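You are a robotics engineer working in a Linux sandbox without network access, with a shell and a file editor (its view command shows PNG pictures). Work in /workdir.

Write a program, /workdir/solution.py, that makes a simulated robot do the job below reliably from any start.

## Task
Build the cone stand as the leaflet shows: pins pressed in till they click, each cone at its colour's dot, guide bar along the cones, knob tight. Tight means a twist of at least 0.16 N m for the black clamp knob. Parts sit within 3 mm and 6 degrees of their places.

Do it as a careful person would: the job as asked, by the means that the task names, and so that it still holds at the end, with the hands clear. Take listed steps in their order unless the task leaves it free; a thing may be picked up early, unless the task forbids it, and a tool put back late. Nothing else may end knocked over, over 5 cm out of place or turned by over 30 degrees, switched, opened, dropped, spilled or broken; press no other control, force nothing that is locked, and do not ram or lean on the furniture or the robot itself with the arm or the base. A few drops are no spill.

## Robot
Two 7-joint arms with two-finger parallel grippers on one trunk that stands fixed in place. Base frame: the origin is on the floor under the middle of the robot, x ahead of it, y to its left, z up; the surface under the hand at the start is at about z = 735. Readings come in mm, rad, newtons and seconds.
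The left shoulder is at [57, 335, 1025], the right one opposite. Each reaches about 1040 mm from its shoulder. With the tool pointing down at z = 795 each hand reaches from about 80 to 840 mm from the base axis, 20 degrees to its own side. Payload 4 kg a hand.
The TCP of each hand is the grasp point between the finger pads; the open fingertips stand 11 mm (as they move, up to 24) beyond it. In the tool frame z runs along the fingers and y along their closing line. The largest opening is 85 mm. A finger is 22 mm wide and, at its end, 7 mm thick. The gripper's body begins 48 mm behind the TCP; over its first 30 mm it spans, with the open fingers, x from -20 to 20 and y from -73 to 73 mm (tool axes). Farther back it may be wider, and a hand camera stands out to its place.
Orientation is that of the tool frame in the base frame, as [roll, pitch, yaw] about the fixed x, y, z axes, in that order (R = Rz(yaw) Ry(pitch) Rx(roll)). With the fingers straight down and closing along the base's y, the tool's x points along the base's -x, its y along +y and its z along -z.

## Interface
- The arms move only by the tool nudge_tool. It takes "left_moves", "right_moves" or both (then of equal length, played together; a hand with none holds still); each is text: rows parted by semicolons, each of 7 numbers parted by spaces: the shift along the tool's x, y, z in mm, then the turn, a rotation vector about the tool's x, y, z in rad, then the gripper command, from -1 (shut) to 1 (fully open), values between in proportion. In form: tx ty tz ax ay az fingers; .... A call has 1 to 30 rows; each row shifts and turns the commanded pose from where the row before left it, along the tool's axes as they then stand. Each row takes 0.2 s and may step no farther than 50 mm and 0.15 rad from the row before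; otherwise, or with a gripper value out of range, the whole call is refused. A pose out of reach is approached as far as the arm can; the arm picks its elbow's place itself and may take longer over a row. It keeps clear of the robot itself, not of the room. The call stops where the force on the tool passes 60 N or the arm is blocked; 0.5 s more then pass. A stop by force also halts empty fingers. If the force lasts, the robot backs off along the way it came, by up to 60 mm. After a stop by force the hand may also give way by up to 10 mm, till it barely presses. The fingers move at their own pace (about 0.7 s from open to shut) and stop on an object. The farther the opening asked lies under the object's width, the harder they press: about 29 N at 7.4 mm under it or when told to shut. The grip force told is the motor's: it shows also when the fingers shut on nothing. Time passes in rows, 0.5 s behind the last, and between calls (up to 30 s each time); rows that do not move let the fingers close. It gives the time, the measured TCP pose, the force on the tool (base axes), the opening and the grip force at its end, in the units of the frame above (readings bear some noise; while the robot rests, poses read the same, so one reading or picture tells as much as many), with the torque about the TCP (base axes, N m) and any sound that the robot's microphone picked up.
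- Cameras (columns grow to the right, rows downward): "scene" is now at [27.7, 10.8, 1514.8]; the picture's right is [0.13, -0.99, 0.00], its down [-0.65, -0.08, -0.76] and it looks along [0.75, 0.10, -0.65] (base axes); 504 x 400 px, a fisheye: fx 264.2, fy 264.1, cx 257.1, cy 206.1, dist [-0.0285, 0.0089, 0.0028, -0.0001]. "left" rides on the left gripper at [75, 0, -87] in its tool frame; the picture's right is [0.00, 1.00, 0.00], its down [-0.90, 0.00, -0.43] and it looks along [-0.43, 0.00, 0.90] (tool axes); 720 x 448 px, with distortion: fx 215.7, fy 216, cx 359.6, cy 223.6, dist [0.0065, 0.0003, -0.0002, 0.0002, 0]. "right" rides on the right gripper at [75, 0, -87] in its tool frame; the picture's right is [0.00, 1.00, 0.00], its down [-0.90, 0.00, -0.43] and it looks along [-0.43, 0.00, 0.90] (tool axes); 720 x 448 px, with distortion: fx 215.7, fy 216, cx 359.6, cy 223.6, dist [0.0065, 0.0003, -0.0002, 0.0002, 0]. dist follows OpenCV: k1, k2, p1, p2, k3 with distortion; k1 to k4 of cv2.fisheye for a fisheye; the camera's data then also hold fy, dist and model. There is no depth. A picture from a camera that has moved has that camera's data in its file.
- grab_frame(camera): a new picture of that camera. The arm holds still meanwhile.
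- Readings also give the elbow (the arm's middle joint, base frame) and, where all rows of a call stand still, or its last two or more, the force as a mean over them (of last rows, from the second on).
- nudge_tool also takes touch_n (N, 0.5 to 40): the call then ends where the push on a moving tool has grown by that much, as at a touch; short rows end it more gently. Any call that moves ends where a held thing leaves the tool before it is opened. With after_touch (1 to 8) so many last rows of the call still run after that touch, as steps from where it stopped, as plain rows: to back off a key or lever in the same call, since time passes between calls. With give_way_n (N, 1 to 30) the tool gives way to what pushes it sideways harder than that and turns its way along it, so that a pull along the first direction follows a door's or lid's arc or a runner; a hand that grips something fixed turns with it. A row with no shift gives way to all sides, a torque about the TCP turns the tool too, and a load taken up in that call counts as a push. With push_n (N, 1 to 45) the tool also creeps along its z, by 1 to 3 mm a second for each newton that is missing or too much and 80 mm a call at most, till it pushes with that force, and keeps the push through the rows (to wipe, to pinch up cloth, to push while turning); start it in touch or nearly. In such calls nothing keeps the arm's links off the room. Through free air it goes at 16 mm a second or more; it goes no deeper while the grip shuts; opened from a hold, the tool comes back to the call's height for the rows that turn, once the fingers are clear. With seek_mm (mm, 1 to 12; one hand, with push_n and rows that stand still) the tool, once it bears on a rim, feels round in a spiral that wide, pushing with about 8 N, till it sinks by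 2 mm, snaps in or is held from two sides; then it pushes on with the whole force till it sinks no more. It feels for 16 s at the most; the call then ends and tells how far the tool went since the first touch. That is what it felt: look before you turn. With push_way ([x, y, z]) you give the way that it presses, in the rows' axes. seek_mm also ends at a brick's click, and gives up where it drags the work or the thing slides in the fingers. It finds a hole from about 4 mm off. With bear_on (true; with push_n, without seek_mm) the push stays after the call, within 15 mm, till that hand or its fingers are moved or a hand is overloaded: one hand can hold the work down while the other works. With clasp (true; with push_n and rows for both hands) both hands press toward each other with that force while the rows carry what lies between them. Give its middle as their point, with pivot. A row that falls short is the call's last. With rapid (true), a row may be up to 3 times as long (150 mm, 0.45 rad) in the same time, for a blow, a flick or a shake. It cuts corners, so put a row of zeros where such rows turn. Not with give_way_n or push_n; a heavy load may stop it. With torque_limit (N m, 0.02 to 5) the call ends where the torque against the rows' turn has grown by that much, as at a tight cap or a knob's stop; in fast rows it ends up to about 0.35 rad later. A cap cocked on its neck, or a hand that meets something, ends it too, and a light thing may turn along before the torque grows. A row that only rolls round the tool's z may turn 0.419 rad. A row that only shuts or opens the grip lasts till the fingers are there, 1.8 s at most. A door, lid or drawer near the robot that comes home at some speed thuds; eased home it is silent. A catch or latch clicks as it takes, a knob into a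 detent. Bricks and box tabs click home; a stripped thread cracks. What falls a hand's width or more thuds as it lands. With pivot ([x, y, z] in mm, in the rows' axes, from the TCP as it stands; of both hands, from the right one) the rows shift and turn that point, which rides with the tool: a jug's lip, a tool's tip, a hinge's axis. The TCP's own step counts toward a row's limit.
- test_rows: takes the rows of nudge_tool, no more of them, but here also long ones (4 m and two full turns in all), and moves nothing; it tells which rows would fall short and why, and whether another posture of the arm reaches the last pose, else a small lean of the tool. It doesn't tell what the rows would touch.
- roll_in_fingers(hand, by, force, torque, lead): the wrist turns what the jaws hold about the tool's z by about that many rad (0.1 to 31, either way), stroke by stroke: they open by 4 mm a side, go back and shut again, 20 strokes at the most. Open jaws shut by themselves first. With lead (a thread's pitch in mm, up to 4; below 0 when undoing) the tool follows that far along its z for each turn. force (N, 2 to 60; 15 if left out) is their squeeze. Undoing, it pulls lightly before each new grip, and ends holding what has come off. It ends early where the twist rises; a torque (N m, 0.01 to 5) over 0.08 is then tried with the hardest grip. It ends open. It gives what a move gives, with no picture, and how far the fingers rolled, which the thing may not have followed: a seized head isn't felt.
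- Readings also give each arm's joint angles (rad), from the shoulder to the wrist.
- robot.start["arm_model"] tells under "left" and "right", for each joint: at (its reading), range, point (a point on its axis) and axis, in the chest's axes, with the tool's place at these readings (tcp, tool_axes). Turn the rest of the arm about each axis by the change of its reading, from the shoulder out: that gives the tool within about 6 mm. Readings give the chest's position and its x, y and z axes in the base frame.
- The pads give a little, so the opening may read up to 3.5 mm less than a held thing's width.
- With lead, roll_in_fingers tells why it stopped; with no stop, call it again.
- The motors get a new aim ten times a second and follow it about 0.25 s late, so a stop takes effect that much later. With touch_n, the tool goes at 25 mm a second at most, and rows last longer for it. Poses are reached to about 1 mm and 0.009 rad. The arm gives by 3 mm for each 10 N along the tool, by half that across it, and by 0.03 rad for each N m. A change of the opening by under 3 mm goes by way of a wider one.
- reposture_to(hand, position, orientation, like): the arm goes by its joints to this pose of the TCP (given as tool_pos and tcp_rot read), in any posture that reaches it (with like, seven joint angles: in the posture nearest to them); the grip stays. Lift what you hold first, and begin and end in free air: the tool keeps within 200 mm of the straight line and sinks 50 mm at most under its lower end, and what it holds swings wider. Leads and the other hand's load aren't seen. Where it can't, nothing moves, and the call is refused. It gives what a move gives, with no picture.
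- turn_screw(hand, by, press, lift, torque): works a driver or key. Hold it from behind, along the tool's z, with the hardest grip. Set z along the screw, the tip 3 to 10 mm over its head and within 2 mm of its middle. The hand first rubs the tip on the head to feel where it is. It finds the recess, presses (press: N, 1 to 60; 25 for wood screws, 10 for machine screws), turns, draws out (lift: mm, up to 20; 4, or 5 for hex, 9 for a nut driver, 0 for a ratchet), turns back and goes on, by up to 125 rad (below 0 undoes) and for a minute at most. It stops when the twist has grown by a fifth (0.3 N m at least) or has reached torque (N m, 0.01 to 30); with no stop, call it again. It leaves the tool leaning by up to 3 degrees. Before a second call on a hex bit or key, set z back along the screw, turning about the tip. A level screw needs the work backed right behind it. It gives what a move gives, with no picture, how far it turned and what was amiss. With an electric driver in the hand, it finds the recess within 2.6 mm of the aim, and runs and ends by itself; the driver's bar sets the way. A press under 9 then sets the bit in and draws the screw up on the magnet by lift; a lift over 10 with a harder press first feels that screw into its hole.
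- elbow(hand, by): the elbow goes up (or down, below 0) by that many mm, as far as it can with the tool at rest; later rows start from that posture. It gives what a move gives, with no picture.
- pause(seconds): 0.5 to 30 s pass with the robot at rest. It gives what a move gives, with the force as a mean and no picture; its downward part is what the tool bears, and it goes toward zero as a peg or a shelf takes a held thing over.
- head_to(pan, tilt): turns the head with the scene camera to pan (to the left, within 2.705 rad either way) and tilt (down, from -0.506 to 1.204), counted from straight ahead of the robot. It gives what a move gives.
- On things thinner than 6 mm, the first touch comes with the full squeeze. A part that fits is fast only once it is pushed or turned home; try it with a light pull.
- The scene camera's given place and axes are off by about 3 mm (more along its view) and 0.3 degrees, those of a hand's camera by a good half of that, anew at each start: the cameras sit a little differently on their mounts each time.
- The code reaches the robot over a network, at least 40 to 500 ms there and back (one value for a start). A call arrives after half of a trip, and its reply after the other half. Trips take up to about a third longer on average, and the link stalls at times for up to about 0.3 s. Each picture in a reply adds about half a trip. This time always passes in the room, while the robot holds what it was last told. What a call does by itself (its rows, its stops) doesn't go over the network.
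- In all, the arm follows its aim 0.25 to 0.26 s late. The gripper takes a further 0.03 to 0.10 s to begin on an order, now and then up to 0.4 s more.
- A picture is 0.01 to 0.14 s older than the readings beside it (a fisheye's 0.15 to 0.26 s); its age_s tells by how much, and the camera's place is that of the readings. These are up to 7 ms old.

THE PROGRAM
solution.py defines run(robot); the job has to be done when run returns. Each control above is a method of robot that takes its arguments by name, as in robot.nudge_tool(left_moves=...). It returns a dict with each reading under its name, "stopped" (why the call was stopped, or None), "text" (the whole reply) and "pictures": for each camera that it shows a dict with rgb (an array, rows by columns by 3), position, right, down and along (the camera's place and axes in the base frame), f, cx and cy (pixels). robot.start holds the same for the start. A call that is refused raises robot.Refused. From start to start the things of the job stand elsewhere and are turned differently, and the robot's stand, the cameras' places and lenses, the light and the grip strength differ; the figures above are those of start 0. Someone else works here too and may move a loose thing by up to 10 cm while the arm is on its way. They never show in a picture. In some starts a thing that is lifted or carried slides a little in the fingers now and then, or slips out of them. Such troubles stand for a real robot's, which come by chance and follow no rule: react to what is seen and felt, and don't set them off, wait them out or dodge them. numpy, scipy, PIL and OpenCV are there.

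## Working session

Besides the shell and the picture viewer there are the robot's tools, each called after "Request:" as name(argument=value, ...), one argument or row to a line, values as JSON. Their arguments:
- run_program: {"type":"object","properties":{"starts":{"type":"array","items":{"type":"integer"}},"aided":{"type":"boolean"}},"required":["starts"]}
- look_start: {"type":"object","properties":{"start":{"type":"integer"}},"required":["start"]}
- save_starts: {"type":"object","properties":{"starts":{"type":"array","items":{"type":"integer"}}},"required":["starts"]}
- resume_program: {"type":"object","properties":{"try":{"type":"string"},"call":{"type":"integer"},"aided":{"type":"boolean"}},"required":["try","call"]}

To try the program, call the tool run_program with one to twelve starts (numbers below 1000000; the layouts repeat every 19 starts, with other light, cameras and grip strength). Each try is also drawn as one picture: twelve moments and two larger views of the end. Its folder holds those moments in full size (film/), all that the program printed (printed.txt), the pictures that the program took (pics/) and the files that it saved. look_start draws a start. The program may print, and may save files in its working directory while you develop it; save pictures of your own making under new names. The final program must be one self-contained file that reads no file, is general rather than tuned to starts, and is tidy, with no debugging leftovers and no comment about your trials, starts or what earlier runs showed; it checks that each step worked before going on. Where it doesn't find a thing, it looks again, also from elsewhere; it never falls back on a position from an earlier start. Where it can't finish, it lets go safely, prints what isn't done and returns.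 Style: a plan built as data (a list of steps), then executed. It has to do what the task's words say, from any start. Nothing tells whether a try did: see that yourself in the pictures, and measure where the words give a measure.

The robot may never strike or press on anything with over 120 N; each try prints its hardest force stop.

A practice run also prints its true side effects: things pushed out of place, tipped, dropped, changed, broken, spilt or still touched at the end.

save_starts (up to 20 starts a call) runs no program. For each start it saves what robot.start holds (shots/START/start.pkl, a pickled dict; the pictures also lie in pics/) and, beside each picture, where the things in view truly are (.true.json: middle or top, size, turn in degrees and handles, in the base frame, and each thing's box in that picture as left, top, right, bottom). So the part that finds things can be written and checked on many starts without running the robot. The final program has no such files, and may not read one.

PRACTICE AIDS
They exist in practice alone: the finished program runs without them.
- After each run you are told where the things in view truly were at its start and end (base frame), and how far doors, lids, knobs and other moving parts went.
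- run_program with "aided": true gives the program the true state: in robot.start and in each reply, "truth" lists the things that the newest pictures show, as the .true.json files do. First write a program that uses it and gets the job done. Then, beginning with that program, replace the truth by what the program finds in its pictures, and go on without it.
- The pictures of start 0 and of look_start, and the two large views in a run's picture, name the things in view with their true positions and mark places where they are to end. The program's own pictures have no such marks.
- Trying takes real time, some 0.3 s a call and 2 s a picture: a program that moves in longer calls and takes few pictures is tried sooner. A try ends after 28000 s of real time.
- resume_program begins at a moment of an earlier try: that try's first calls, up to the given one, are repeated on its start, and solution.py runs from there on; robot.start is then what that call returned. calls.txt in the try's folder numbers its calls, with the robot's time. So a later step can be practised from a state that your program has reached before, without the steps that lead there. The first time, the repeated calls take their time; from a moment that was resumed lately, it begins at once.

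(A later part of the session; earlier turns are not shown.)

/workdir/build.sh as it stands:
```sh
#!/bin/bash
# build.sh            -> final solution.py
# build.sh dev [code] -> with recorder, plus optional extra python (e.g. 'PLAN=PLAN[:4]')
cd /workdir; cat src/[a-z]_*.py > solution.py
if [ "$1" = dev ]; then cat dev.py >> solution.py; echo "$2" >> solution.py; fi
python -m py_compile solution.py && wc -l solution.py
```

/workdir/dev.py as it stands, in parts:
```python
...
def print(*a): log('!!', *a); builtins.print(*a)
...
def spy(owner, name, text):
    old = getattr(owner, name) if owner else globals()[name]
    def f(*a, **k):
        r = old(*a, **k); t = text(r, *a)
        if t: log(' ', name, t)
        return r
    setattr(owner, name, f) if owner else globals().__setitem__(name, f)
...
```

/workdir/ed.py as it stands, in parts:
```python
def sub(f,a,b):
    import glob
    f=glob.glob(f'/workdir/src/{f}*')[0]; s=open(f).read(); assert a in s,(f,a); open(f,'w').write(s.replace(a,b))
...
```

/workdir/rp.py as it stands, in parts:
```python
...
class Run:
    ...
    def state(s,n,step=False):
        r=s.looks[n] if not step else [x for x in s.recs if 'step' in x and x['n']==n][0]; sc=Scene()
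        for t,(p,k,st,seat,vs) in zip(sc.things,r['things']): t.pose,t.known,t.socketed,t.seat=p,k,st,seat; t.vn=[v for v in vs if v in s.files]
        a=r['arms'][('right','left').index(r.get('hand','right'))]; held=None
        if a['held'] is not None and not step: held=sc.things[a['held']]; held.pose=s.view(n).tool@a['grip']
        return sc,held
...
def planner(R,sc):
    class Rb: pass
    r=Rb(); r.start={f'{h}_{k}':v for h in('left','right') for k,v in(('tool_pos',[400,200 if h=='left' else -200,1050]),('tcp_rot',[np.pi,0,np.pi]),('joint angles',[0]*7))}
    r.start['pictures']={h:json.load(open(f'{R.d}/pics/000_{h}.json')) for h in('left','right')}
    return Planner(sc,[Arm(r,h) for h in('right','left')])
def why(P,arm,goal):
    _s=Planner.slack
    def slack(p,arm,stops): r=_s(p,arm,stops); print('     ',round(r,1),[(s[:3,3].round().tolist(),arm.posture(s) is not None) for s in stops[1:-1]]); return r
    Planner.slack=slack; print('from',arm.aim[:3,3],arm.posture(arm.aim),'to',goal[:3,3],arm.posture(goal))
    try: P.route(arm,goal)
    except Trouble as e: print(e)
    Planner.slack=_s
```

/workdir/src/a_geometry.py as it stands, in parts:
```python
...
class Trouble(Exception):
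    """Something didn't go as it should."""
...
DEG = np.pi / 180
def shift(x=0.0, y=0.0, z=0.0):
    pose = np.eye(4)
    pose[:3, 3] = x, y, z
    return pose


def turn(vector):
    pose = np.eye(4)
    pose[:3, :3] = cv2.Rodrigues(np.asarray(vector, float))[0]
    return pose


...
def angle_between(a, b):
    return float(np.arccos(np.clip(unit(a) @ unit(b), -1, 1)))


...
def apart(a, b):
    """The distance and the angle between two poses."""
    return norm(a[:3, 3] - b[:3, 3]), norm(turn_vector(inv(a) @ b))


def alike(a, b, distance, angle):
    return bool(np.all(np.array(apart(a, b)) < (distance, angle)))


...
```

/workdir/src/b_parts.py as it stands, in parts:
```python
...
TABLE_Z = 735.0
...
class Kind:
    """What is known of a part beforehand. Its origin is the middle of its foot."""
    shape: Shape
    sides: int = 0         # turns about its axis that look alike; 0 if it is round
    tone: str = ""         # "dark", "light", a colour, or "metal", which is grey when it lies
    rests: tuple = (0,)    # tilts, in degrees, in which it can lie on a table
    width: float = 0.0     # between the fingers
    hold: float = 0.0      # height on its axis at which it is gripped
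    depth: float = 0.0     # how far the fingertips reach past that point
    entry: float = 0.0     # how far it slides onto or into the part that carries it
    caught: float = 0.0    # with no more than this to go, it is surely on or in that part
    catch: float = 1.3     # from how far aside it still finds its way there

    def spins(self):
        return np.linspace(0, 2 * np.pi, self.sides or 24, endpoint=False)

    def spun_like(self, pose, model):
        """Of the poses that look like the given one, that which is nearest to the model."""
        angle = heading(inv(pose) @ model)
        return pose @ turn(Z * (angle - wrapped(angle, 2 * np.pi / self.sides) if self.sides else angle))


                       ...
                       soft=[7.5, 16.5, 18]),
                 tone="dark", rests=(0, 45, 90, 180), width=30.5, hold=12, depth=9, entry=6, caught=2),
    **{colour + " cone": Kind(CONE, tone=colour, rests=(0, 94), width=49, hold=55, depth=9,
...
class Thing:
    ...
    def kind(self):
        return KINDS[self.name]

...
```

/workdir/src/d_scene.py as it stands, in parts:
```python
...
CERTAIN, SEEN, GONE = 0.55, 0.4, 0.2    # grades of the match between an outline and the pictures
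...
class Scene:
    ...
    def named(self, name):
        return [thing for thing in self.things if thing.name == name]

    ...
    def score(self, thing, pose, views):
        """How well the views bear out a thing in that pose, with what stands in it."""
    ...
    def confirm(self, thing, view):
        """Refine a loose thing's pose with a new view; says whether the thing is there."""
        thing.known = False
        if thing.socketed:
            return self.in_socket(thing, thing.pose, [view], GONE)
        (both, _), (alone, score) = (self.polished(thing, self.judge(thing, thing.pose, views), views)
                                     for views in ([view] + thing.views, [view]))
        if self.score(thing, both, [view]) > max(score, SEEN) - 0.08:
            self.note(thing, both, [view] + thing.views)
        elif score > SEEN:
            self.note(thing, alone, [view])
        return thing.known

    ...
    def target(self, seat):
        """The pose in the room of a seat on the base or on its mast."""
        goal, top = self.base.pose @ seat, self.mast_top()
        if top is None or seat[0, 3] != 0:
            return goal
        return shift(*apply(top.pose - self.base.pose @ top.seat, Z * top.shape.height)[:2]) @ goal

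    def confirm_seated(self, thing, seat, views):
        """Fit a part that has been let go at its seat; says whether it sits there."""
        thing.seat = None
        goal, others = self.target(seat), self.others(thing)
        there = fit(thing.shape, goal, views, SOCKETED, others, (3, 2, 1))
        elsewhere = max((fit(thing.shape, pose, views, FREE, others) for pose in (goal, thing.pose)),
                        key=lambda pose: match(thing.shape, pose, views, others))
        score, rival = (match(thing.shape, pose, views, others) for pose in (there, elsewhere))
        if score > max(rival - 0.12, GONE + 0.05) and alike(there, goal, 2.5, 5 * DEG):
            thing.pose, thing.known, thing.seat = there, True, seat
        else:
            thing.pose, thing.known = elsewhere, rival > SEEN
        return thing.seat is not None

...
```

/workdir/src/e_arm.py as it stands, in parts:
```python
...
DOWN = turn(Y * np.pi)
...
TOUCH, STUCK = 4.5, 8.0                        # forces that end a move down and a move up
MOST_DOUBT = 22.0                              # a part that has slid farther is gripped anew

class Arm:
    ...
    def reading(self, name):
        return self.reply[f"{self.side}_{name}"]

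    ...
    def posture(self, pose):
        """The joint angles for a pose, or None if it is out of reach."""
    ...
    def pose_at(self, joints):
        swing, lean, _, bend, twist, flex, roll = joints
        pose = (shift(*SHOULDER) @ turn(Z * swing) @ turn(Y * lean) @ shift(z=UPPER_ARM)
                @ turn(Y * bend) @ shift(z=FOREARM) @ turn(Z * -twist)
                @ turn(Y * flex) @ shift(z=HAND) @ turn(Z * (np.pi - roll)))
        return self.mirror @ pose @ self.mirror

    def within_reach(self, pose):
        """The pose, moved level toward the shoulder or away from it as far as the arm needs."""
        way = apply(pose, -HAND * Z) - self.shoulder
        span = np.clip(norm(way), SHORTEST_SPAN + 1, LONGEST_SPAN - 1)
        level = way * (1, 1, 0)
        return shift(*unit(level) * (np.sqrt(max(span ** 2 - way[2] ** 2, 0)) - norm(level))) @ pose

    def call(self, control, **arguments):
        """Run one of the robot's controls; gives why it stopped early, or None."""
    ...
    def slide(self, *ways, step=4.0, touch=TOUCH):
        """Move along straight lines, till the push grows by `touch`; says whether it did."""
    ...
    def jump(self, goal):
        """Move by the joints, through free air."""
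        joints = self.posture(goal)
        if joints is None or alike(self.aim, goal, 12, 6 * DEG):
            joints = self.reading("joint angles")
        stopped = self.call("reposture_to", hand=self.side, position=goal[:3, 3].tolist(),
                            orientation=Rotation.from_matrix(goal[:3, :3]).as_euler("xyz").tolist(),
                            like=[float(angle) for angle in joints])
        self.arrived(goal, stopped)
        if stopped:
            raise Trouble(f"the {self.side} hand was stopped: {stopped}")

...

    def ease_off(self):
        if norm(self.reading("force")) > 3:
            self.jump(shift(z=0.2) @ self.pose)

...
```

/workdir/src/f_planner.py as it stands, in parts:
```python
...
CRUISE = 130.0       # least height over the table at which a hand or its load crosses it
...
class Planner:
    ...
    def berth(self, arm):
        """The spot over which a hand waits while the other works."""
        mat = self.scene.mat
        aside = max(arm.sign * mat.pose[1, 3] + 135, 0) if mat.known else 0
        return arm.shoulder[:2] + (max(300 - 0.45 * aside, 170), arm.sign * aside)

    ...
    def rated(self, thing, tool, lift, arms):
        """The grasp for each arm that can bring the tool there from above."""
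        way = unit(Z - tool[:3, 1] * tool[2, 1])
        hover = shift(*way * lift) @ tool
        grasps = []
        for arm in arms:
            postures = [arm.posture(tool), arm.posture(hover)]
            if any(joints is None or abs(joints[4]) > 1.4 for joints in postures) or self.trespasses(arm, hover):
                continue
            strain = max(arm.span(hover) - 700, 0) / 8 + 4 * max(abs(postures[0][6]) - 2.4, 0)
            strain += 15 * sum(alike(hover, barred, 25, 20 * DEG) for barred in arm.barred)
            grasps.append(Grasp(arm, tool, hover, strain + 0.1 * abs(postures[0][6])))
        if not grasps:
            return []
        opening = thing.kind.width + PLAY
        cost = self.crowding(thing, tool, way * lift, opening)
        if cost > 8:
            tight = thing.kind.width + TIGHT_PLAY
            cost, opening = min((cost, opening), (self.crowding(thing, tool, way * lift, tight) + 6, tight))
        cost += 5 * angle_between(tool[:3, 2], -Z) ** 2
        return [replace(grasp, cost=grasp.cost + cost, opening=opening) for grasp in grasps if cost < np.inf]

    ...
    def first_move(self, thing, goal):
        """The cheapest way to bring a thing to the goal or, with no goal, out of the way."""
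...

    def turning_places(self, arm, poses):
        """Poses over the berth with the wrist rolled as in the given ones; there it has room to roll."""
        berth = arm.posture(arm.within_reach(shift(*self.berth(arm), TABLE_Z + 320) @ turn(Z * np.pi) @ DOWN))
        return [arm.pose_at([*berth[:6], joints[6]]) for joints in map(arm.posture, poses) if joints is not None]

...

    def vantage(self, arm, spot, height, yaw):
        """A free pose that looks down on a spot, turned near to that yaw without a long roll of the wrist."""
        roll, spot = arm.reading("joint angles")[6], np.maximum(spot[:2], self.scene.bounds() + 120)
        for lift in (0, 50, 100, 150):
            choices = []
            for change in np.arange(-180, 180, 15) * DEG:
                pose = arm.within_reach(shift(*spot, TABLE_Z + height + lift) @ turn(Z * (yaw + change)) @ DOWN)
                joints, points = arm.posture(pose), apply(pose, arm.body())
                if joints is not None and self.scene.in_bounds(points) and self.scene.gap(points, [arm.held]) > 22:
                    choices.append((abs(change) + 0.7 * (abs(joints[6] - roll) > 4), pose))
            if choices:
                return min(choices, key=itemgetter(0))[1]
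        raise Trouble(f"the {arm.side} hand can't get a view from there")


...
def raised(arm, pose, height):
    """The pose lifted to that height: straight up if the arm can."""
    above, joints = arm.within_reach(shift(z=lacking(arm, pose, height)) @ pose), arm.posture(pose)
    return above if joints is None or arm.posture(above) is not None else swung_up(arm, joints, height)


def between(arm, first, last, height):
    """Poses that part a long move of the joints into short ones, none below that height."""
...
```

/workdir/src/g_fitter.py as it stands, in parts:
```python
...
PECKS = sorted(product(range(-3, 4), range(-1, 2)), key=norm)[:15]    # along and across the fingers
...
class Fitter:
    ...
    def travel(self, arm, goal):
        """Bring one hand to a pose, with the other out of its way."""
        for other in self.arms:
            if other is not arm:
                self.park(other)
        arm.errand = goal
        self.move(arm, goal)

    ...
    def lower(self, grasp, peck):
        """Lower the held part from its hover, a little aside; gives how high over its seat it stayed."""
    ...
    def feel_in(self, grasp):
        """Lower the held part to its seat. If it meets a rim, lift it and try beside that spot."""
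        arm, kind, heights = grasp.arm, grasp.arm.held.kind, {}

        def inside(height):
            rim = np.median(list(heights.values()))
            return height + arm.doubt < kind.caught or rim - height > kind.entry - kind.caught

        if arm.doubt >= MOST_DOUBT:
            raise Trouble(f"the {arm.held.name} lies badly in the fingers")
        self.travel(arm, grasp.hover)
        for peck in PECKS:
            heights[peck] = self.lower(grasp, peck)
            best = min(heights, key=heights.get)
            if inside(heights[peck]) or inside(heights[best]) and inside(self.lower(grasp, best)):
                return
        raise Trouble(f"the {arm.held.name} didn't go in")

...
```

```bash
cd /workdir; python - <<'E'
from ed import *
sub('d_','''        if self.score(thing, both, [view]) > max(score, SEEN) - 0.08:
''','''        margin = 0.08 + 0.2 * min(angle_between(both[:3, 2], alone[:3, 2]), 1)    # one view may mirror a tilt
        if self.score(thing, both, [view]) > max(score - margin, SEEN - 0.08):
''')
sub('d_','alike(there, goal, 2.5, 5 * DEG)','alike(there, goal, 3.5, 6 * DEG)')
sub('b_','''    catch: float = 1.3     # from how far aside it still finds its way there
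''','''    catch: float = 1.3     # from how far aside it still finds its way there
    threaded: bool = False
''')
sub('b_','''                 tone="dark", rests=(0, 45, 90, 180), width=30.5, hold=12, depth=9, entry=6, caught=2),''',
'''                 tone="dark", rests=(0, 45, 90, 180), width=30.5, hold=12, depth=9, entry=6, caught=2,
                 threaded=True),''')
sub('e_','''    def ease_off(self):''','''    def load(self):
        """The weight that hangs on the hand."""
        self.call("pause", seconds=3)
        return -self.reading("force")[2]

    def thread_took(self, load):
        """Try a light pull: a thread that has taken lifts its stud along, which is then set down again."""
        took = self.slide(5 * Z) or self.load() > load + STUD_LOAD
        if took:
            self.slide(-15 * Z)
        return took

    def ease_off(self):''')
sub('e_','''MOST_DOUBT = 22.0 ''','''STUD_LOAD = 0.6                                # half the weight of the silver mast with the bar
MOST_DOUBT = 22.0 ''')
sub('e_','''        """Move by the joints, through free air."""
        joints = self.posture(goal)
        if joints is None or alike(self.aim, goal, 12, 6 * DEG):
            joints = self.reading("joint angles")
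        stopped = self.call("reposture_to", hand=self.side, position=goal[:3, 3].tolist(),
                            orientation=Rotation.from_matrix(goal[:3, :3]).as_euler("xyz").tolist(),
                            like=[float(angle) for angle in joints])
''','''        """Move through free air: by the joints or, where the robot finds no such way, straight."""
        joints = self.posture(goal)
        if joints is None or alike(self.aim, goal, 12, 6 * DEG):
            joints = self.reading("joint angles")
        try:
            stopped = self.call("reposture_to", hand=self.side, position=goal[:3, 3].tolist(),
                                orientation=Rotation.from_matrix(goal[:3, :3]).as_euler("xyz").tolist(),
                                like=[float(angle) for angle in joints])
        except Trouble:
            if apart(self.aim, goal)[1] > DEG:
                raise
            stopped = self.slide((goal - self.aim)[:3, 3], touch=STUCK) and "it met something"
''')
sub('g_','''        if arm.doubt >= MOST_DOUBT:
            raise Trouble(f"the {arm.held.name} lies badly in the fingers")
        self.travel(arm, grasp.hover)
        for peck in PECKS:
            heights[peck] = self.lower(grasp, peck)
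            best = min(heights, key=heights.get)
            if inside(heights[peck]) or inside(heights[best]) and inside(self.lower(grasp, best)):
                return
''','''        def enters(peck):
            height = self.lower(grasp, peck)
            heights.setdefault(peck, height)
            return inside(height) or kind.threaded and arm.thread_took(load)

        if arm.doubt >= MOST_DOUBT:
            raise Trouble(f"the {arm.held.name} lies badly in the fingers")
        self.travel(arm, grasp.hover)
        load = kind.threaded and arm.load()
        for peck in PECKS:
            if enters(peck) or inside(min(heights.values())) and enters(min(heights, key=heights.get)):
                return
''')
sub('f_','''            strain += 15 * sum(''','''            above = arm.posture(shift(z=max(TABLE_Z + CRUISE + 40 - hover[2, 3], 30)) @ hover)
            strain += 20 * (above is not None and abs(above[4] - postures[0][4]) > 1.4)    # the wrist flips over
            strain += 15 * sum(''')
between('f_','    def turning_places(','    def vantage(','''    def turning_places(self, arm, spot, poses):
        """Poses high over a spot with the wrist rolled as in the given ones; there it has room to roll."""
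        there = arm.posture(arm.within_reach(shift(*spot, TABLE_Z + 320) @ turn(Z * np.pi) @ DOWN))
        return [arm.pose_at([*there[:6], joints[6]]) for joints in map(arm.posture, poses) if joints is not None]

    def route(self, arm, goal):
        """Poses through which the hand gets to the goal: up, across and down, by a detour if need be."""
        routes, detours = [], (None, self.berth(arm), arm.shoulder[:2] + (400, 0))
        nearby = alike(shift(z=(goal - arm.aim)[2, 3]) @ arm.aim, goal, 45, 25 * DEG)
        for spot, height in product(detours, [0] * nearby + list(CRUISE + np.arange(0, 180, 25))):
            first, last = raised(arm, arm.aim, height), raised(arm, goal, height)
            bends = [first, last] if spot is None else [first, *self.turning_places(arm, spot, [first, last]), last]
            stops = [arm.aim]
            for stop in [first] + [pose for a, b in pairwise(bends) for pose in (*between(arm, a, b, height), b)]:
                if not alike(stop, stops[-1], 4, DEG) and not alike(stop, goal, 4, DEG):
                    stops.append(stop)
            routes.append((self.slack(arm, stops + [goal]), stops[1:] + [goal]))
            if routes[-1][0] >= 0:
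                break
        slack, stops = max(routes, key=itemgetter(0))
        if slack < -6:
            raise Trouble(f"the {arm.side} hand has no free way")
        return stops

''')
E
cat ed.py; grep -n -A3 "def vantage" src/f_planner.py | head; cat >> dev.py <<'E'
spy(Arm, 'load', lambda r, a: f"{r:.2f}")
spy(Arm, 'thread_took', lambda r, a, l: f"{r}")
E
./build.sh; python - <<'E'
from rp import *
R=Run('015_start58'); sc,_=R.state(168,True); P=planner(R,sc); r,l=P.arms
r.aim=P.vantage(r,P.berth(r),300,np.pi); r.opening=70
pad=[t for t in sc.named('pad') if t.loose][0]
m=P.first_move(pad,sc.target(shift(-55,0,20))); t=time.time(); print([s[:3,3] for s in P.route(r,m.grasp.hover)],time.time()-t)
sc,_=R.state(130,True); P=planner(R,sc); r,l=P.arms
pad=min(sc.named('pad'),key=lambda t:norm(t.middle-(417,231,747)))
m=P.first_move(pad,sc.target(shift(55,0,20))); print(m.cost,m.grasp.arm.side,m.grasp.arm.posture(m.grasp.pose),m.grasp.arm.posture(shift(z=100)@m.grasp.hover))
R=Run('015_start71'); sc,_=R.state(450); P=planner(R,sc); r,l=P.arms
l.aim=P.vantage(l,P.berth(l),300,np.pi); l.opening=45
m=P.first_move(sc.named('knob')[0],sc.target(shift(0,0,208))); print(m.cost,m.grasp.arm.side)
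why(P,l,m.grasp.hover)
E
```

```text
def sub(f,a,b):
    import glob
    f=glob.glob(f'/workdir/src/{f}*')[0]; s=open(f).read(); assert a in s,(f,a); open(f,'w').write(s.replace(a,b))
def between(f,a,b,new):
    import glob
    f=glob.glob(f'/workdir/src/{f}*')[0]; s=open(f).read(); i=s.index(a); j=s.index(b,i+1) if b else len(s); open(f,'w').write(s[:i]+new+s[j:])
225:    def vantage(self, arm, spot, height, yaw):
226-        """A free pose that looks down on a spot, turned near to that yaw without a long roll of the wrist."""
227-        roll, spot = arm.reading("joint angles")[6], np.maximum(spot[:2], self.scene.bounds() + 120)
228-        for lift in (0, 50, 100, 150):
1866 solution.py
[array([ 376.3, -491.5, 1046.9]), array([ 457., -335., 1055.]), array([ 457., -335., 1055.]), array([ 630.2, -456.5,  998.1]), array([ 723.6, -616.9,  883.1]), array([ 723.6, -616.9,  790.3])] 0.2749156951904297
4.092705873916559 left [-0.1  0.7  0.   2.  -0.7  0.6  2.5] [-0.1  0.4  0.   1.9 -0.5  1.   2.2]
11.251647926941256 left
from [ 322.7  411.2 1035. ] [-0.3 -0.   0.   1.9 -0.   1.2  0.3] to [435.3 171.1 813.6] [ 0.2  0.5  0.   2.2 -1.   0.4 -1.2]
      10.3 [([435.0, 171.0, 889.0], True)]
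```

```bash
cd /workdir
./build.sh dev 'DEV["limit"]=4800; KINDS["knob"].caught=-5'
```

```text
1950 solution.py
```

Request:
run_program(
  starts=[74,75,64,50,51,76,68,73,60,81,61,59],
  aided=true,
)

```text
start 74: the program ran to its end; ended at 1830 s after 649 calls; force stops 0; side effects: none; picture: runs/016_start74/film.png
truly, at the start (base frame, mm): cone stand base middle [501.0, 55.0, 751.0], turned -90.0 degrees; grey felt pad middle [373.0, 479.0, 747.0], turned -109.0 degrees; white cone insert middle [349.0, -16.0, 758.0], turned 13.0 degrees; yellow overlock cone middle [584.0, -180.0, 789.0], turned 92.0 degrees; grey felt pad middle [389.0, 311.0, 747.0], turned -20.0 degrees; white cone insert middle [264.0, 28.0, 758.0], turned 73.0 degrees; green overlock cone middle [495.0, 466.0, 789.0], turned -137.0 degrees; grey felt pad middle [336.0, -400.0, 745.0], turned 71.0 degrees; white cone insert middle [591.0, 282.0, 758.0], turned -5.0 degrees; red overlock cone middle [552.0, -364.0, 789.0], turned 43.0 degrees; grey felt pad middle [430.0, -168.0, 747.0], turned 176.0 degrees; white cone insert middle [584.0, 203.0, 758.0], turned -18.0 degrees; blue overlock cone middle [490.0, 325.0, 789.0], turned 175.0 degrees; black lower mast middle [324.0, -236.0, 804.0], turned -90.0 degrees; silver upper mast middle [324.0, -182.0, 806.0], turned -90.0 degrees; thread guide bar middle [401.0, 56.0, 747.0], turned -90.0 degrees
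truly, at the end (base frame, mm): cone stand base middle [500.0, 55.0, 751.0], turned -90.0 degrees; grey felt pad middle [502.0, 190.0, 767.0], turned -116.0 degrees; yellow overlock cone middle [501.0, 190.0, 821.0], turned 92.0 degrees; grey felt pad middle [500.0, 0.0, 767.0], turned -20.0 degrees; green overlock cone middle [501.0, 110.0, 821.0], turned 163.0 degrees; grey felt pad middle [500.0, 110.0, 767.0], turned 74.0 degrees; red overlock cone middle [499.0, 0.0, 821.0], turned 43.0 degrees; grey felt pad middle [499.0, -80.0, 767.0], turned 175.0 degrees; blue overlock cone middle [499.0, -80.0, 821.0], turned 129.0 degrees; black lower mast middle [500.0, 55.0, 802.0], turned -94.0 degrees; silver upper mast middle [500.0, 55.0, 899.0], turned -96.0 degrees; thread guide bar middle [500.0, 55.0, 937.0], turned -99.0 degrees; black clamp knob middle [500.0, 55.0, 952.0], turned -77.0 degrees; mast holder middle [324.0, -209.0, 752.0], turned -90.0 degrees
black mast into the base: the lower mast slipped out of the right hand
guide bar onto the mast: the bar slipped out of the right hand
knob onto the stud: the knob didn't go in
knob onto the stud: the knob didn't go in
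Not done: guide bar along the cones
clock 1830.3 real 5392

start 75: the program ran to its end; ended at 1619 s after 526 calls; force stops 0; side effects: none; picture: runs/016_start75/film.png
truly, at the start (base frame, mm): cone stand base middle [633.0, -62.0, 751.0], turned 84.0 degrees; grey felt pad middle [474.0, 296.0, 747.0], turned 46.0 degrees; white cone insert middle [348.0, 8.0, 758.0], turned -126.0 degrees; yellow overlock cone middle [655.0, -306.0, 789.0], turned 92.0 degrees; grey felt pad middle [711.0, 455.0, 741.0], turned 41.0 degrees; white cone insert middle [411.0, -457.0, 758.0], turned 56.0 degrees; green overlock cone middle [686.0, 297.0, 789.0], turned 50.0 degrees; grey felt pad middle [578.0, -588.0, 741.0], turned 76.0 degrees; white cone insert middle [526.0, 215.0, 758.0], turned 75.0 degrees; red overlock cone middle [641.0, -404.0, 789.0], turned 163.0 degrees; grey felt pad middle [499.0, -283.0, 747.0], turned 91.0 degrees; white cone insert middle [499.0, 399.0, 752.0], turned 180.0 degrees; blue overlock cone middle [619.0, 174.0, 789.0], turned 127.0 degrees; black lower mast middle [415.0, -352.0, 804.0], turned -90.0 degrees; silver upper mast middle [415.0, -298.0, 806.0], turned -90.0 degrees; thread guide bar middle [490.0, -60.0, 747.0], turned -90.0 degrees
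truly, at the end (base frame, mm): cone stand base middle [633.0, -62.0, 751.0], turned 84.0 degrees; grey felt pad middle [647.0, 73.0, 767.0], turned 0.0 degrees; yellow overlock cone middle [620.0, -196.0, 821.0], turned 92.0 degrees; grey felt pad middle [628.0, -116.0, 767.0], turned -35.0 degrees; green overlock cone middle [628.0, -117.0, 821.0], turned 5.0 degrees; grey felt pad middle [620.0, -195.0, 767.0], turned 105.0 degrees; red overlock cone middle [639.0, -7.0, 821.0], turned 163.0 degrees; grey felt pad middle [638.0, -7.0, 767.0], turned 121.0 degrees; blue overlock cone middle [646.0, 73.0, 821.0], turned 82.0 degrees; black lower mast middle [633.0, -62.0, 802.0], turned -7.0 degrees; silver upper mast middle [633.0, -62.0, 899.0], turned -94.0 degrees; thread guide bar middle [633.0, -62.0, 937.0], turned -96.0 degrees; black clamp knob middle [633.0, -62.0, 952.0], turned -120.0 degrees; mast holder middle [415.0, -325.0, 752.0], turned -90.0 degrees
insert at -55 mm: the insert slipped out of the left hand
knob onto the stud: the knob is not where it was
knob onto the stud: the knob is not where it was
The cone stand is built.
clock 1618.5 real 4646

start 64: the program ran to its end; ended at 1440 s after 499 calls; force stops 0; side effects: none; picture: runs/016_start64/film.png
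truly, at the start (base frame, mm): cone stand base middle [540.0, 40.0, 751.0], turned -90.0 degrees; grey felt pad middle [517.0, 315.0, 747.0], turned -88.0 degrees; white cone insert middle [287.0, 23.0, 756.0], turned 77.0 degrees; yellow overlock cone middle [575.0, -282.0, 789.0], turned -75.0 degrees; grey felt pad middle [368.0, 332.0, 747.0], turned 51.0 degrees; white cone insert middle [287.0, -270.0, 756.0], turned 97.0 degrees; green overlock cone middle [511.0, 473.0, 789.0], turned -26.0 degrees; grey felt pad middle [675.0, -211.0, 744.0], turned 91.0 degrees; white cone insert middle [641.0, 89.0, 758.0], turned 89.0 degrees; red overlock cone middle [600.0, -474.0, 759.0], turned -3.0 degrees; grey felt pad middle [344.0, -88.0, 747.0], turned 30.0 degrees; white cone insert middle [521.0, 388.0, 758.0], turned -114.0 degrees; blue overlock cone middle [653.0, 348.0, 789.0], turned -147.0 degrees; black lower mast middle [365.0, -252.0, 804.0], turned -90.0 degrees; silver upper mast middle [365.0, -198.0, 806.0], turned -90.0 degrees; thread guide bar middle [440.0, 40.0, 747.0], turned -90.0 degrees
truly, at the end (base frame, mm): cone stand base middle [540.0, 40.0, 751.0], turned -90.0 degrees; grey felt pad middle [540.0, 175.0, 767.0], turned -89.0 degrees; yellow overlock cone middle [540.0, 175.0, 821.0], turned -75.0 degrees; grey felt pad middle [540.0, 95.0, 767.0], turned 6.0 degrees; green overlock cone middle [540.0, 95.0, 821.0], turned -86.0 degrees; grey felt pad middle [540.0, -95.0, 767.0], turned 111.0 degrees; red overlock cone middle [541.0, -14.0, 821.0], turned 140.0 degrees; grey felt pad middle [540.0, -15.0, 767.0], turned 30.0 degrees; blue overlock cone middle [540.0, -94.0, 821.0], turned -152.0 degrees; black lower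 mast middle [540.0, 40.0, 802.0], turned -2.0 degrees; silver upper mast middle [540.0, 40.0, 899.0], turned -88.0 degrees; thread guide bar middle [540.0, 40.0, 937.0], turned -91.0 degrees; black clamp knob middle [540.0, 40.0, 952.0], turned 116.0 degrees; mast holder middle [365.0, -225.0, 752.0], turned -90.0 degrees
blue cone at its dot: the blue cone slipped out of the left hand
The cone stand is built.
clock 1440.4 real 4191

start 50: the program did not end by itself; ended at 316 s after 129 calls; force stops 0; side effects: none; picture: runs/016_start50/film.png
truly, at the start (base frame, mm): cone stand base middle [590.0, -60.0, 751.0], turned -90.0 degrees; grey felt pad middle [403.0, 268.0, 747.0], turned -19.0 degrees; white cone insert middle [677.0, -89.0, 758.0], turned 158.0 degrees; yellow overlock cone middle [726.0, -388.0, 786.0], turned -125.0 degrees; grey felt pad middle [684.0, 154.0, 747.0], turned -9.0 degrees; white cone insert middle [389.0, -203.0, 758.0], turned 107.0 degrees; green overlock cone middle [642.0, 333.0, 789.0], turned -178.0 degrees; grey felt pad middle [501.0, -591.0, 741.0], turned -82.0 degrees; white cone insert middle [569.0, 391.0, 756.0], turned -147.0 degrees; red overlock cone middle [517.0, -564.0, 770.0], turned -2.0 degrees; grey felt pad middle [552.0, -336.0, 747.0], turned -126.0 degrees; white cone insert middle [371.0, 349.0, 758.0], turned 161.0 degrees; blue overlock cone middle [574.0, 212.0, 789.0], turned -102.0 degrees; black lower mast middle [415.0, -352.0, 804.0], turned -90.0 degrees; silver upper mast middle [415.0, -298.0, 806.0], turned -90.0 degrees; thread guide bar middle [490.0, -60.0, 747.0], turned -90.0 degrees
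truly, at the end (base frame, mm): cone stand base middle [590.0, -60.0, 751.0], turned -90.0 degrees; grey felt pad middle [403.0, 268.0, 747.0], turned -19.0 degrees; white cone insert middle [677.0, -89.0, 758.0], turned 158.0 degrees; yellow overlock cone middle [726.0, -388.0, 786.0], turned -125.0 degrees; grey felt pad middle [684.0, 154.0, 747.0], turned -9.0 degrees; white cone insert middle [389.0, -203.0, 758.0], turned 107.0 degrees; green overlock cone middle [642.0, 333.0, 789.0], turned -178.0 degrees; white cone insert middle [569.0, 391.0, 756.0], turned -147.0 degrees; grey felt pad middle [552.0, -336.0, 747.0], turned -126.0 degrees; white cone insert middle [371.0, 349.0, 758.0], turned 161.0 degrees; blue overlock cone middle [574.0, 212.0, 789.0], turned -102.0 degrees; black lower mast middle [415.0, -352.0, 804.0], turned -90.0 degrees; silver upper mast middle [415.0, -298.0, 806.0], turned -90.0 degrees; thread guide bar middle [490.0, -60.0, 747.0], turned -90.0 degrees; cone pin middle [410.0, 104.0, 786.0], turned -90.0 degrees; cone pin middle [410.0, 58.0, 786.0], turned -90.0 degrees

start 51: the program ran to its end; ended at 1623 s after 532 calls; force stops 0; side effects: none; picture: runs/016_start51/film.png
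truly, at the start (base frame, mm): cone stand base middle [490.0, 140.0, 751.0], turned -90.0 degrees; grey felt pad middle [617.0, 527.0, 745.0], turned -139.0 degrees; white cone insert middle [434.0, -180.0, 758.0], turned -2.0 degrees; yellow overlock cone middle [537.0, -176.0, 789.0], turned -143.0 degrees; grey felt pad middle [480.0, 383.0, 747.0], turned -66.0 degrees; white cone insert middle [411.0, -86.0, 758.0], turned -65.0 degrees; green overlock cone middle [409.0, 542.0, 789.0], turned 47.0 degrees; grey felt pad middle [315.0, -289.0, 747.0], turned 86.0 degrees; white cone insert middle [511.0, 561.0, 758.0], turned 34.0 degrees; red overlock cone middle [492.0, -376.0, 783.0], turned 148.0 degrees; grey felt pad middle [587.0, 95.0, 747.0], turned 103.0 degrees; white cone insert middle [290.0, 597.0, 755.0], turned -15.0 degrees; blue overlock cone middle [583.0, 421.0, 789.0], turned -52.0 degrees; black lower mast middle [315.0, -152.0, 804.0], turned -90.0 degrees; silver upper mast middle [315.0, -98.0, 806.0], turned -90.0 degrees; thread guide bar middle [390.0, 140.0, 747.0], turned -90.0 degrees
truly, at the end (base frame, mm): cone stand base middle [490.0, 140.0, 751.0], turned -90.0 degrees; grey felt pad middle [491.0, 275.0, 767.0], turned -131.0 degrees; yellow overlock cone middle [491.0, 275.0, 821.0], turned -143.0 degrees; grey felt pad middle [490.0, 85.0, 767.0], turned -66.0 degrees; green overlock cone middle [490.0, 195.0, 821.0], turned -28.0 degrees; grey felt pad middle [490.0, 195.0, 767.0], turned 116.0 degrees; red overlock cone middle [491.0, 85.0, 821.0], turned 143.0 degrees; grey felt pad middle [491.0, 5.0, 767.0], turned 87.0 degrees; blue overlock cone middle [491.0, 5.0, 821.0], turned -112.0 degrees; black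 lower mast middle [490.0, 140.0, 802.0], turned -3.0 degrees; silver upper mast middle [490.0, 140.0, 899.0], turned -89.0 degrees; thread guide bar middle [490.0, 140.0, 937.0], turned -90.0 degrees; black clamp knob middle [490.0, 140.0, 952.0], turned 127.0 degrees; mast holder middle [314.0, -124.0, 752.0], turned -90.0 degrees
knob tight: the robot refused a move: the controller broke the call off; the robot may have moved
The cone stand is built.
clock 1622.9 real 4641

start 76: the program ran to its end; ended at 1261 s after 469 calls; force stops 0; side effects: none; picture: runs/016_start76/film.png
truly, at the start (base frame, mm): cone stand base middle [640.0, -110.0, 751.0], turned -90.0 degrees; grey felt pad middle [480.0, 254.0, 747.0], turned -54.0 degrees; white cone insert middle [487.0, -194.0, 758.0], turned 6.0 degrees; yellow overlock cone middle [648.0, -354.0, 789.0], turned 112.0 degrees; grey felt pad middle [568.0, 384.0, 741.0], turned -3.0 degrees; white cone insert middle [412.0, -247.0, 758.0], turned -132.0 degrees; green overlock cone middle [769.0, 266.0, 787.0], turned 123.0 degrees; grey felt pad middle [486.0, -263.0, 747.0], turned -153.0 degrees; white cone insert middle [584.0, 186.0, 758.0], turned -156.0 degrees; red overlock cone middle [698.0, -479.0, 789.0], turned -37.0 degrees; grey felt pad middle [564.0, -602.0, 741.0], turned 140.0 degrees; white cone insert middle [754.0, 347.0, 755.0], turned 31.0 degrees; blue overlock cone middle [721.0, 134.0, 789.0], turned 80.0 degrees; black lower mast middle [465.0, -402.0, 804.0], turned -90.0 degrees; silver upper mast middle [465.0, -348.0, 806.0], turned -90.0 degrees; thread guide bar middle [561.0, -91.0, 747.0], turned -91.0 degrees
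truly, at the end (base frame, mm): cone stand base middle [640.0, -110.0, 751.0], turned -90.0 degrees; grey felt pad middle [640.0, 25.0, 767.0], turned -68.0 degrees; white cone insert middle [640.0, -244.0, 790.0], turned 8.0 degrees; yellow overlock cone middle [640.0, 26.0, 821.0], turned 112.0 degrees; grey felt pad middle [640.0, -55.0, 767.0], turned -48.0 degrees; green overlock cone middle [640.0, -55.0, 821.0], turned 59.0 degrees; grey felt pad middle [640.0, -245.0, 767.0], turned -153.0 degrees; red overlock cone middle [641.0, -165.0, 821.0], turned -37.0 degrees; grey felt pad middle [640.0, -165.0, 767.0], turned -145.0 degrees; blue overlock cone middle [640.0, -244.0, 821.0], turned 76.0 degrees; black lower mast middle [640.0, -110.0, 802.0], turned -1.0 degrees; silver upper mast middle [640.0, -110.0, 899.0], turned -87.0 degrees; thread guide bar middle [640.0, -110.0, 937.0], turned -90.0 degrees; cone pin middle [640.0, -244.0, 786.0], turned -89.0 degrees; black clamp knob middle [640.0, -110.0, 952.0], turned 109.0 degrees; mast holder middle [465.0, -375.0, 752.0], turned -90.0 degrees
The cone stand is built.
clock 1260.9 real 4134

start 68: the program ran to its end; ended at 1323 s after 466 calls; force stops 0; side effects: none; picture: runs/016_start68/film.png
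truly, at the start (base frame, mm): cone stand base middle [498.0, 22.0, 751.0], turned -90.0 degrees; grey felt pad middle [406.0, 394.0, 747.0], turned -110.0 degrees; white cone insert middle [273.0, -120.0, 758.0], turned 5.0 degrees; yellow overlock cone middle [603.0, -279.0, 789.0], turned -3.0 degrees; grey felt pad middle [574.0, 427.0, 747.0], turned 100.0 degrees; white cone insert middle [322.0, -367.0, 758.0], turned 31.0 degrees; green overlock cone middle [534.0, 327.0, 789.0], turned -59.0 degrees; grey felt pad middle [421.0, -473.0, 741.0], turned 95.0 degrees; white cone insert middle [302.0, 498.0, 752.0], turned -151.0 degrees; red overlock cone middle [579.0, -382.0, 789.0], turned -40.0 degrees; grey felt pad middle [478.0, -360.0, 747.0], turned 174.0 degrees; white cone insert middle [598.0, 99.0, 758.0], turned -84.0 degrees; blue overlock cone middle [433.0, 274.0, 789.0], turned 46.0 degrees; black lower mast middle [321.0, -269.0, 804.0], turned -90.0 degrees; silver upper mast middle [321.0, -215.0, 806.0], turned -90.0 degrees; thread guide bar middle [414.0, 57.0, 747.0], turned -92.0 degrees
truly, at the end (base frame, mm): cone stand base middle [498.0, 22.0, 751.0], turned -90.0 degrees; grey felt pad middle [497.0, -33.0, 767.0], turned -170.0 degrees; yellow overlock cone middle [500.0, 157.0, 821.0], turned -4.0 degrees; grey felt pad middle [499.0, 157.0, 767.0], turned 55.0 degrees; green overlock cone middle [499.0, 77.0, 821.0], turned -104.0 degrees; grey felt pad middle [499.0, 78.0, 767.0], turned 162.0 degrees; red overlock cone middle [498.0, -33.0, 821.0], turned -40.0 degrees; grey felt pad middle [497.0, -112.0, 767.0], turned 174.0 degrees; blue overlock cone middle [496.0, -113.0, 821.0], turned 16.0 degrees; black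 lower mast middle [498.0, 22.0, 802.0], turned -2.0 degrees; silver upper mast middle [498.0, 22.0, 899.0], turned -88.0 degrees; thread guide bar middle [498.0, 22.0, 937.0], turned -91.0 degrees; black clamp knob middle [498.0, 22.0, 952.0], turned 174.0 degrees; mast holder middle [321.0, -241.0, 752.0], turned -90.0 degrees
knob tight: the robot refused a move: the controller broke the call off; the robot may have moved
The cone stand is built.
clock 1323.2 real 4125

start 73: the program ran to its end; ended at 1369 s after 490 calls; force stops 0; side effects: none; picture: runs/016_start73/film.png
truly, at the start (base frame, mm): cone stand base middle [590.0, -60.0, 751.0], turned -90.0 degrees; grey felt pad middle [404.0, 206.0, 747.0], turned 91.0 degrees; white cone insert middle [687.0, 20.0, 758.0], turned -153.0 degrees; yellow overlock cone middle [604.0, -347.0, 789.0], turned 85.0 degrees; grey felt pad middle [560.0, 362.0, 747.0], turned -123.0 degrees; white cone insert middle [692.0, -229.0, 758.0], turned -65.0 degrees; green overlock cone middle [657.0, 332.0, 789.0], turned -89.0 degrees; grey felt pad middle [382.0, -520.0, 744.0], turned -86.0 degrees; white cone insert middle [690.0, 130.0, 758.0], turned 149.0 degrees; red overlock cone middle [598.0, -573.0, 760.0], turned 159.0 degrees; grey felt pad middle [694.0, -476.0, 747.0], turned -114.0 degrees; white cone insert middle [628.0, 240.0, 758.0], turned -109.0 degrees; blue overlock cone middle [534.0, 183.0, 789.0], turned -165.0 degrees; black lower mast middle [415.0, -352.0, 804.0], turned -90.0 degrees; silver upper mast middle [415.0, -298.0, 806.0], turned -90.0 degrees; thread guide bar middle [513.0, -77.0, 747.0], turned 88.0 degrees
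truly, at the end (base frame, mm): cone stand base middle [590.0, -60.0, 751.0], turned -90.0 degrees; grey felt pad middle [590.0, -116.0, 767.0], turned 61.0 degrees; yellow overlock cone middle [591.0, 75.0, 821.0], turned 85.0 degrees; grey felt pad middle [590.0, 75.0, 767.0], turned -122.0 degrees; green overlock cone middle [591.0, -5.0, 821.0], turned -134.0 degrees; grey felt pad middle [590.0, -5.0, 767.0], turned -86.0 degrees; red overlock cone middle [590.0, -115.0, 821.0], turned 14.0 degrees; grey felt pad middle [590.0, -195.0, 767.0], turned -70.0 degrees; blue overlock cone middle [591.0, -195.0, 821.0], turned -165.0 degrees; black lower mast middle [590.0, -60.0, 802.0], turned -2.0 degrees; silver upper mast middle [590.0, -60.0, 899.0], turned -88.0 degrees; thread guide bar middle [590.0, -60.0, 937.0], turned -91.0 degrees; black clamp knob middle [590.0, -60.0, 952.0], turned 30.0 degrees; mast holder middle [415.0, -325.0, 752.0], turned -90.0 degrees
The cone stand is built.
clock 1369.3 real 4328

start 60: the program ran to its end; ended at 1564 s after 511 calls; force stops 0; side effects: none; picture: runs/016_start60/film.png
truly, at the start (base frame, mm): cone stand base middle [547.0, -23.0, 751.0], turned 94.0 degrees; grey felt pad middle [535.0, 204.0, 747.0], turned -66.0 degrees; white cone insert middle [440.0, -225.0, 758.0], turned 94.0 degrees; yellow overlock cone middle [609.0, -302.0, 789.0], turned -114.0 degrees; grey felt pad middle [325.0, 299.0, 747.0], turned 163.0 degrees; white cone insert middle [302.0, 5.0, 758.0], turned 158.0 degrees; green overlock cone middle [655.0, 476.0, 783.0], turned -75.0 degrees; grey felt pad middle [466.0, -326.0, 747.0], turned -165.0 degrees; white cone insert middle [460.0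, 365.0, 758.0], turned -21.0 degrees; red overlock cone middle [598.0, -448.0, 789.0], turned -32.0 degrees; grey felt pad middle [515.0, -536.0, 741.0], turned 178.0 degrees; white cone insert middle [446.0, 296.0, 758.0], turned 92.0 degrees; blue overlock cone middle [675.0, 269.0, 786.0], turned 49.0 degrees; black lower mast middle [365.0, -302.0, 804.0], turned -90.0 degrees; silver upper mast middle [365.0, -248.0, 806.0], turned -90.0 degrees; thread guide bar middle [440.0, -10.0, 747.0], turned -90.0 degrees
truly, at the end (base frame, mm): cone stand base middle [547.0, -23.0, 751.0], turned 94.0 degrees; grey felt pad middle [539.0, 112.0, 767.0], turned -66.0 degrees; yellow overlock cone middle [556.0, -158.0, 821.0], turned -114.0 degrees; grey felt pad middle [544.0, 32.0, 767.0], turned 133.0 degrees; green overlock cone middle [550.0, -77.0, 821.0], turned -120.0 degrees; grey felt pad middle [556.0, -157.0, 767.0], turned -120.0 degrees; red overlock cone middle [544.0, 32.0, 821.0], turned -31.0 degrees; grey felt pad middle [551.0, -78.0, 767.0], turned -121.0 degrees; blue overlock cone middle [539.0, 112.0, 821.0], turned -8.0 degrees; black lower mast middle [547.0, -23.0, 802.0], turned 2.0 degrees; silver upper mast middle [547.0, -23.0, 899.0], turned -84.0 degrees; thread guide bar middle [547.0, -23.0, 937.0], turned -86.0 degrees; black clamp knob middle [547.0, -23.0, 952.0], turned 118.0 degrees; mast holder middle [365.0, -274.0, 752.0], turned -90.0 degrees
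green cone at its dot: the green cone has slid to its end in the left hand
The cone stand is built.
clock 1564.3 real 4366

start 81: the program ran to its end; ended at 1516 s after 457 calls; force stops 0; side effects: none; picture: runs/016_start81/film.png
truly, at the start (base frame, mm): cone stand base middle [482.0, 73.0, 751.0], turned 90.0 degrees; grey felt pad middle [353.0, 397.0, 747.0], turned -13.0 degrees; white cone insert middle [229.0, -48.0, 758.0], turned -4.0 degrees; yellow overlock cone middle [482.0, -155.0, 789.0], turned -173.0 degrees; grey felt pad middle [528.0, 409.0, 747.0], turned -29.0 degrees; white cone insert middle [238.0, -103.0, 758.0], turned 116.0 degrees; green overlock cone middle [434.0, 478.0, 789.0], turned -166.0 degrees; grey felt pad middle [409.0, -310.0, 747.0], turned -8.0 degrees; white cone insert middle [389.0, 323.0, 758.0], turned 151.0 degrees; red overlock cone middle [511.0, -352.0, 789.0], turned -95.0 degrees; grey felt pad middle [370.0, -235.0, 747.0], turned -90.0 degrees; white cone insert middle [202.0, 450.0, 758.0], turned 81.0 degrees; blue overlock cone middle [529.0, 298.0, 789.0], turned -14.0 degrees; black lower mast middle [265.0, -252.0, 804.0], turned -90.0 degrees; silver upper mast middle [265.0, -198.0, 806.0], turned -90.0 degrees; thread guide bar middle [340.0, 40.0, 747.0], turned -90.0 degrees
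truly, at the end (base frame, mm): cone stand base middle [482.0, 73.0, 751.0], turned 90.0 degrees; grey felt pad middle [481.0, 128.0, 767.0], turned -43.0 degrees; yellow overlock cone middle [483.0, -62.0, 821.0], turned -173.0 degrees; grey felt pad middle [482.0, 208.0, 767.0], turned -75.0 degrees; green overlock cone middle [482.0, 18.0, 821.0], turned 133.0 degrees; grey felt pad middle [482.0, 18.0, 767.0], turned -7.0 degrees; red overlock cone middle [482.0, 129.0, 821.0], turned -95.0 degrees; grey felt pad middle [482.0, -62.0, 767.0], turned -30.0 degrees; blue overlock cone middle [482.0, 208.0, 821.0], turned -59.0 degrees; black lower mast middle [482.0, 73.0, 802.0], turned -2.0 degrees; silver upper mast middle [482.0, 73.0, 899.0], turned -88.0 degrees; thread guide bar middle [482.0, 73.0, 937.0], turned -91.0 degrees; black clamp knob middle [482.0, 73.0, 952.0], turned 11.0 degrees; mast holder middle [265.0, -225.0, 752.0], turned -90.0 degrees
The cone stand is built.
clock 1515.6 real 4224

start 61: the program ran to its end; ended at 1247 s after 456 calls; force stops 0; side effects: none; picture: runs/016_start61/film.png
truly, at the start (base frame, mm): cone stand base middle [640.0, -110.0, 751.0], turned -90.0 degrees; grey felt pad middle [471.0, 173.0, 747.0], turned -148.0 degrees; white cone insert middle [403.0, -288.0, 758.0], turned 85.0 degrees; yellow overlock cone middle [591.0, -358.0, 789.0], turned 175.0 degrees; grey felt pad middle [570.0, 401.0, 741.0], turned 71.0 degrees; white cone insert middle [565.0, -426.0, 758.0], turned 58.0 degrees; green overlock cone middle [663.0, 403.0, 760.0], turned 170.0 degrees; grey felt pad middle [489.0, -498.0, 747.0], turned -89.0 degrees; white cone insert middle [750.0, 138.0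, 758.0], turned 18.0 degrees; red overlock cone middle [701.0, -546.0, 789.0], turned 48.0 degrees; grey felt pad middle [758.0, -346.0, 746.0], turned 37.0 degrees; white cone insert middle [434.0, 402.0, 752.0], turned 70.0 degrees; blue overlock cone middle [664.0, 125.0, 789.0], turned -105.0 degrees; black lower mast middle [465.0, -402.0, 804.0], turned -90.0 degrees; silver upper mast middle [465.0, -348.0, 806.0], turned -90.0 degrees; thread guide bar middle [540.0, -110.0, 747.0], turned -90.0 degrees
truly, at the end (base frame, mm): cone stand base middle [640.0, -110.0, 751.0], turned -90.0 degrees; grey felt pad middle [640.0, 26.0, 767.0], turned -178.0 degrees; yellow overlock cone middle [641.0, 25.0, 821.0], turned 175.0 degrees; grey felt pad middle [640.0, -54.0, 767.0], turned 27.0 degrees; white cone insert middle [641.0, -245.0, 790.0], turned 58.0 degrees; green overlock cone middle [640.0, -54.0, 821.0], turned -177.0 degrees; grey felt pad middle [640.0, -165.0, 767.0], turned -30.0 degrees; red overlock cone middle [641.0, -165.0, 821.0], turned 48.0 degrees; grey felt pad middle [640.0, -245.0, 767.0], turned 72.0 degrees; blue overlock cone middle [641.0, -245.0, 821.0], turned -108.0 degrees; black lower mast middle [640.0, -110.0, 802.0], turned -1.0 degrees; silver upper mast middle [640.0, -110.0, 899.0], turned -87.0 degrees; thread guide bar middle [640.0, -110.0, 937.0], turned -90.0 degrees; black clamp knob middle [640.0, -110.0, 952.0], turned -37.0 degrees; mast holder middle [465.0, -375.0, 752.0], turned -90.0 degrees
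The cone stand is built.
clock 1247.4 real 4036

start 59: the program ran to its end; ended at 1357 s after 461 calls; force stops 0; side effects: none; picture: runs/016_start59/film.png
truly, at the start (base frame, mm): cone stand base middle [590.0, -48.0, 751.0], turned -90.0 degrees; grey felt pad middle [445.0, 278.0, 747.0], turned 31.0 degrees; white cone insert middle [354.0, 147.0, 758.0], turned 169.0 degrees; yellow overlock cone middle [663.0, -276.0, 789.0], turned -74.0 degrees; grey felt pad middle [509.0, 384.0, 747.0], turned 107.0 degrees; white cone insert middle [504.0, -559.0, 752.0], turned 90.0 degrees; green overlock cone middle [642.0, 373.0, 789.0], turned 5.0 degrees; grey felt pad middle [709.0, -451.0, 746.0], turned 171.0 degrees; white cone insert middle [724.0, 237.0, 752.0], turned 43.0 degrees; red overlock cone middle [574.0, -396.0, 789.0], turned -13.0 degrees; grey felt pad middle [393.0, -569.0, 741.0], turned -85.0 degrees; white cone insert middle [500.0, 143.0, 758.0], turned 131.0 degrees; blue overlock cone middle [584.0, 204.0, 789.0], turned 74.0 degrees; black lower mast middle [415.0, -340.0, 804.0], turned -90.0 degrees; silver upper mast middle [415.0, -286.0, 806.0], turned -90.0 degrees; thread guide bar middle [490.0, -48.0, 747.0], turned -90.0 degrees
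truly, at the end (base frame, mm): cone stand base middle [590.0, -48.0, 751.0], turned -90.0 degrees; grey felt pad middle [590.0, -103.0, 767.0], turned 0.0 degrees; yellow overlock cone middle [591.0, 87.0, 821.0], turned -74.0 degrees; grey felt pad middle [590.0, 87.0, 767.0], turned 76.0 degrees; green overlock cone middle [590.0, 6.0, 821.0], turned -39.0 degrees; grey felt pad middle [590.0, -183.0, 767.0], turned -146.0 degrees; red overlock cone middle [591.0, -104.0, 821.0], turned -18.0 degrees; grey felt pad middle [590.0, 6.0, 767.0], turned -26.0 degrees; blue overlock cone middle [590.0, -183.0, 821.0], turned 30.0 degrees; black lower mast middle [590.0, -48.0, 802.0], turned -3.0 degrees; silver upper mast middle [590.0, -48.0, 899.0], turned -89.0 degrees; thread guide bar middle [590.0, -48.0, 937.0], turned -91.0 degrees; black clamp knob middle [590.0, -48.0, 952.0], turned 157.0 degrees; mast holder middle [414.0, -313.0, 752.0], turned -90.0 degrees
red cone at its dot: the red cone slipped out of the right hand
The cone stand is built.
clock 1356.5 real 4156
```

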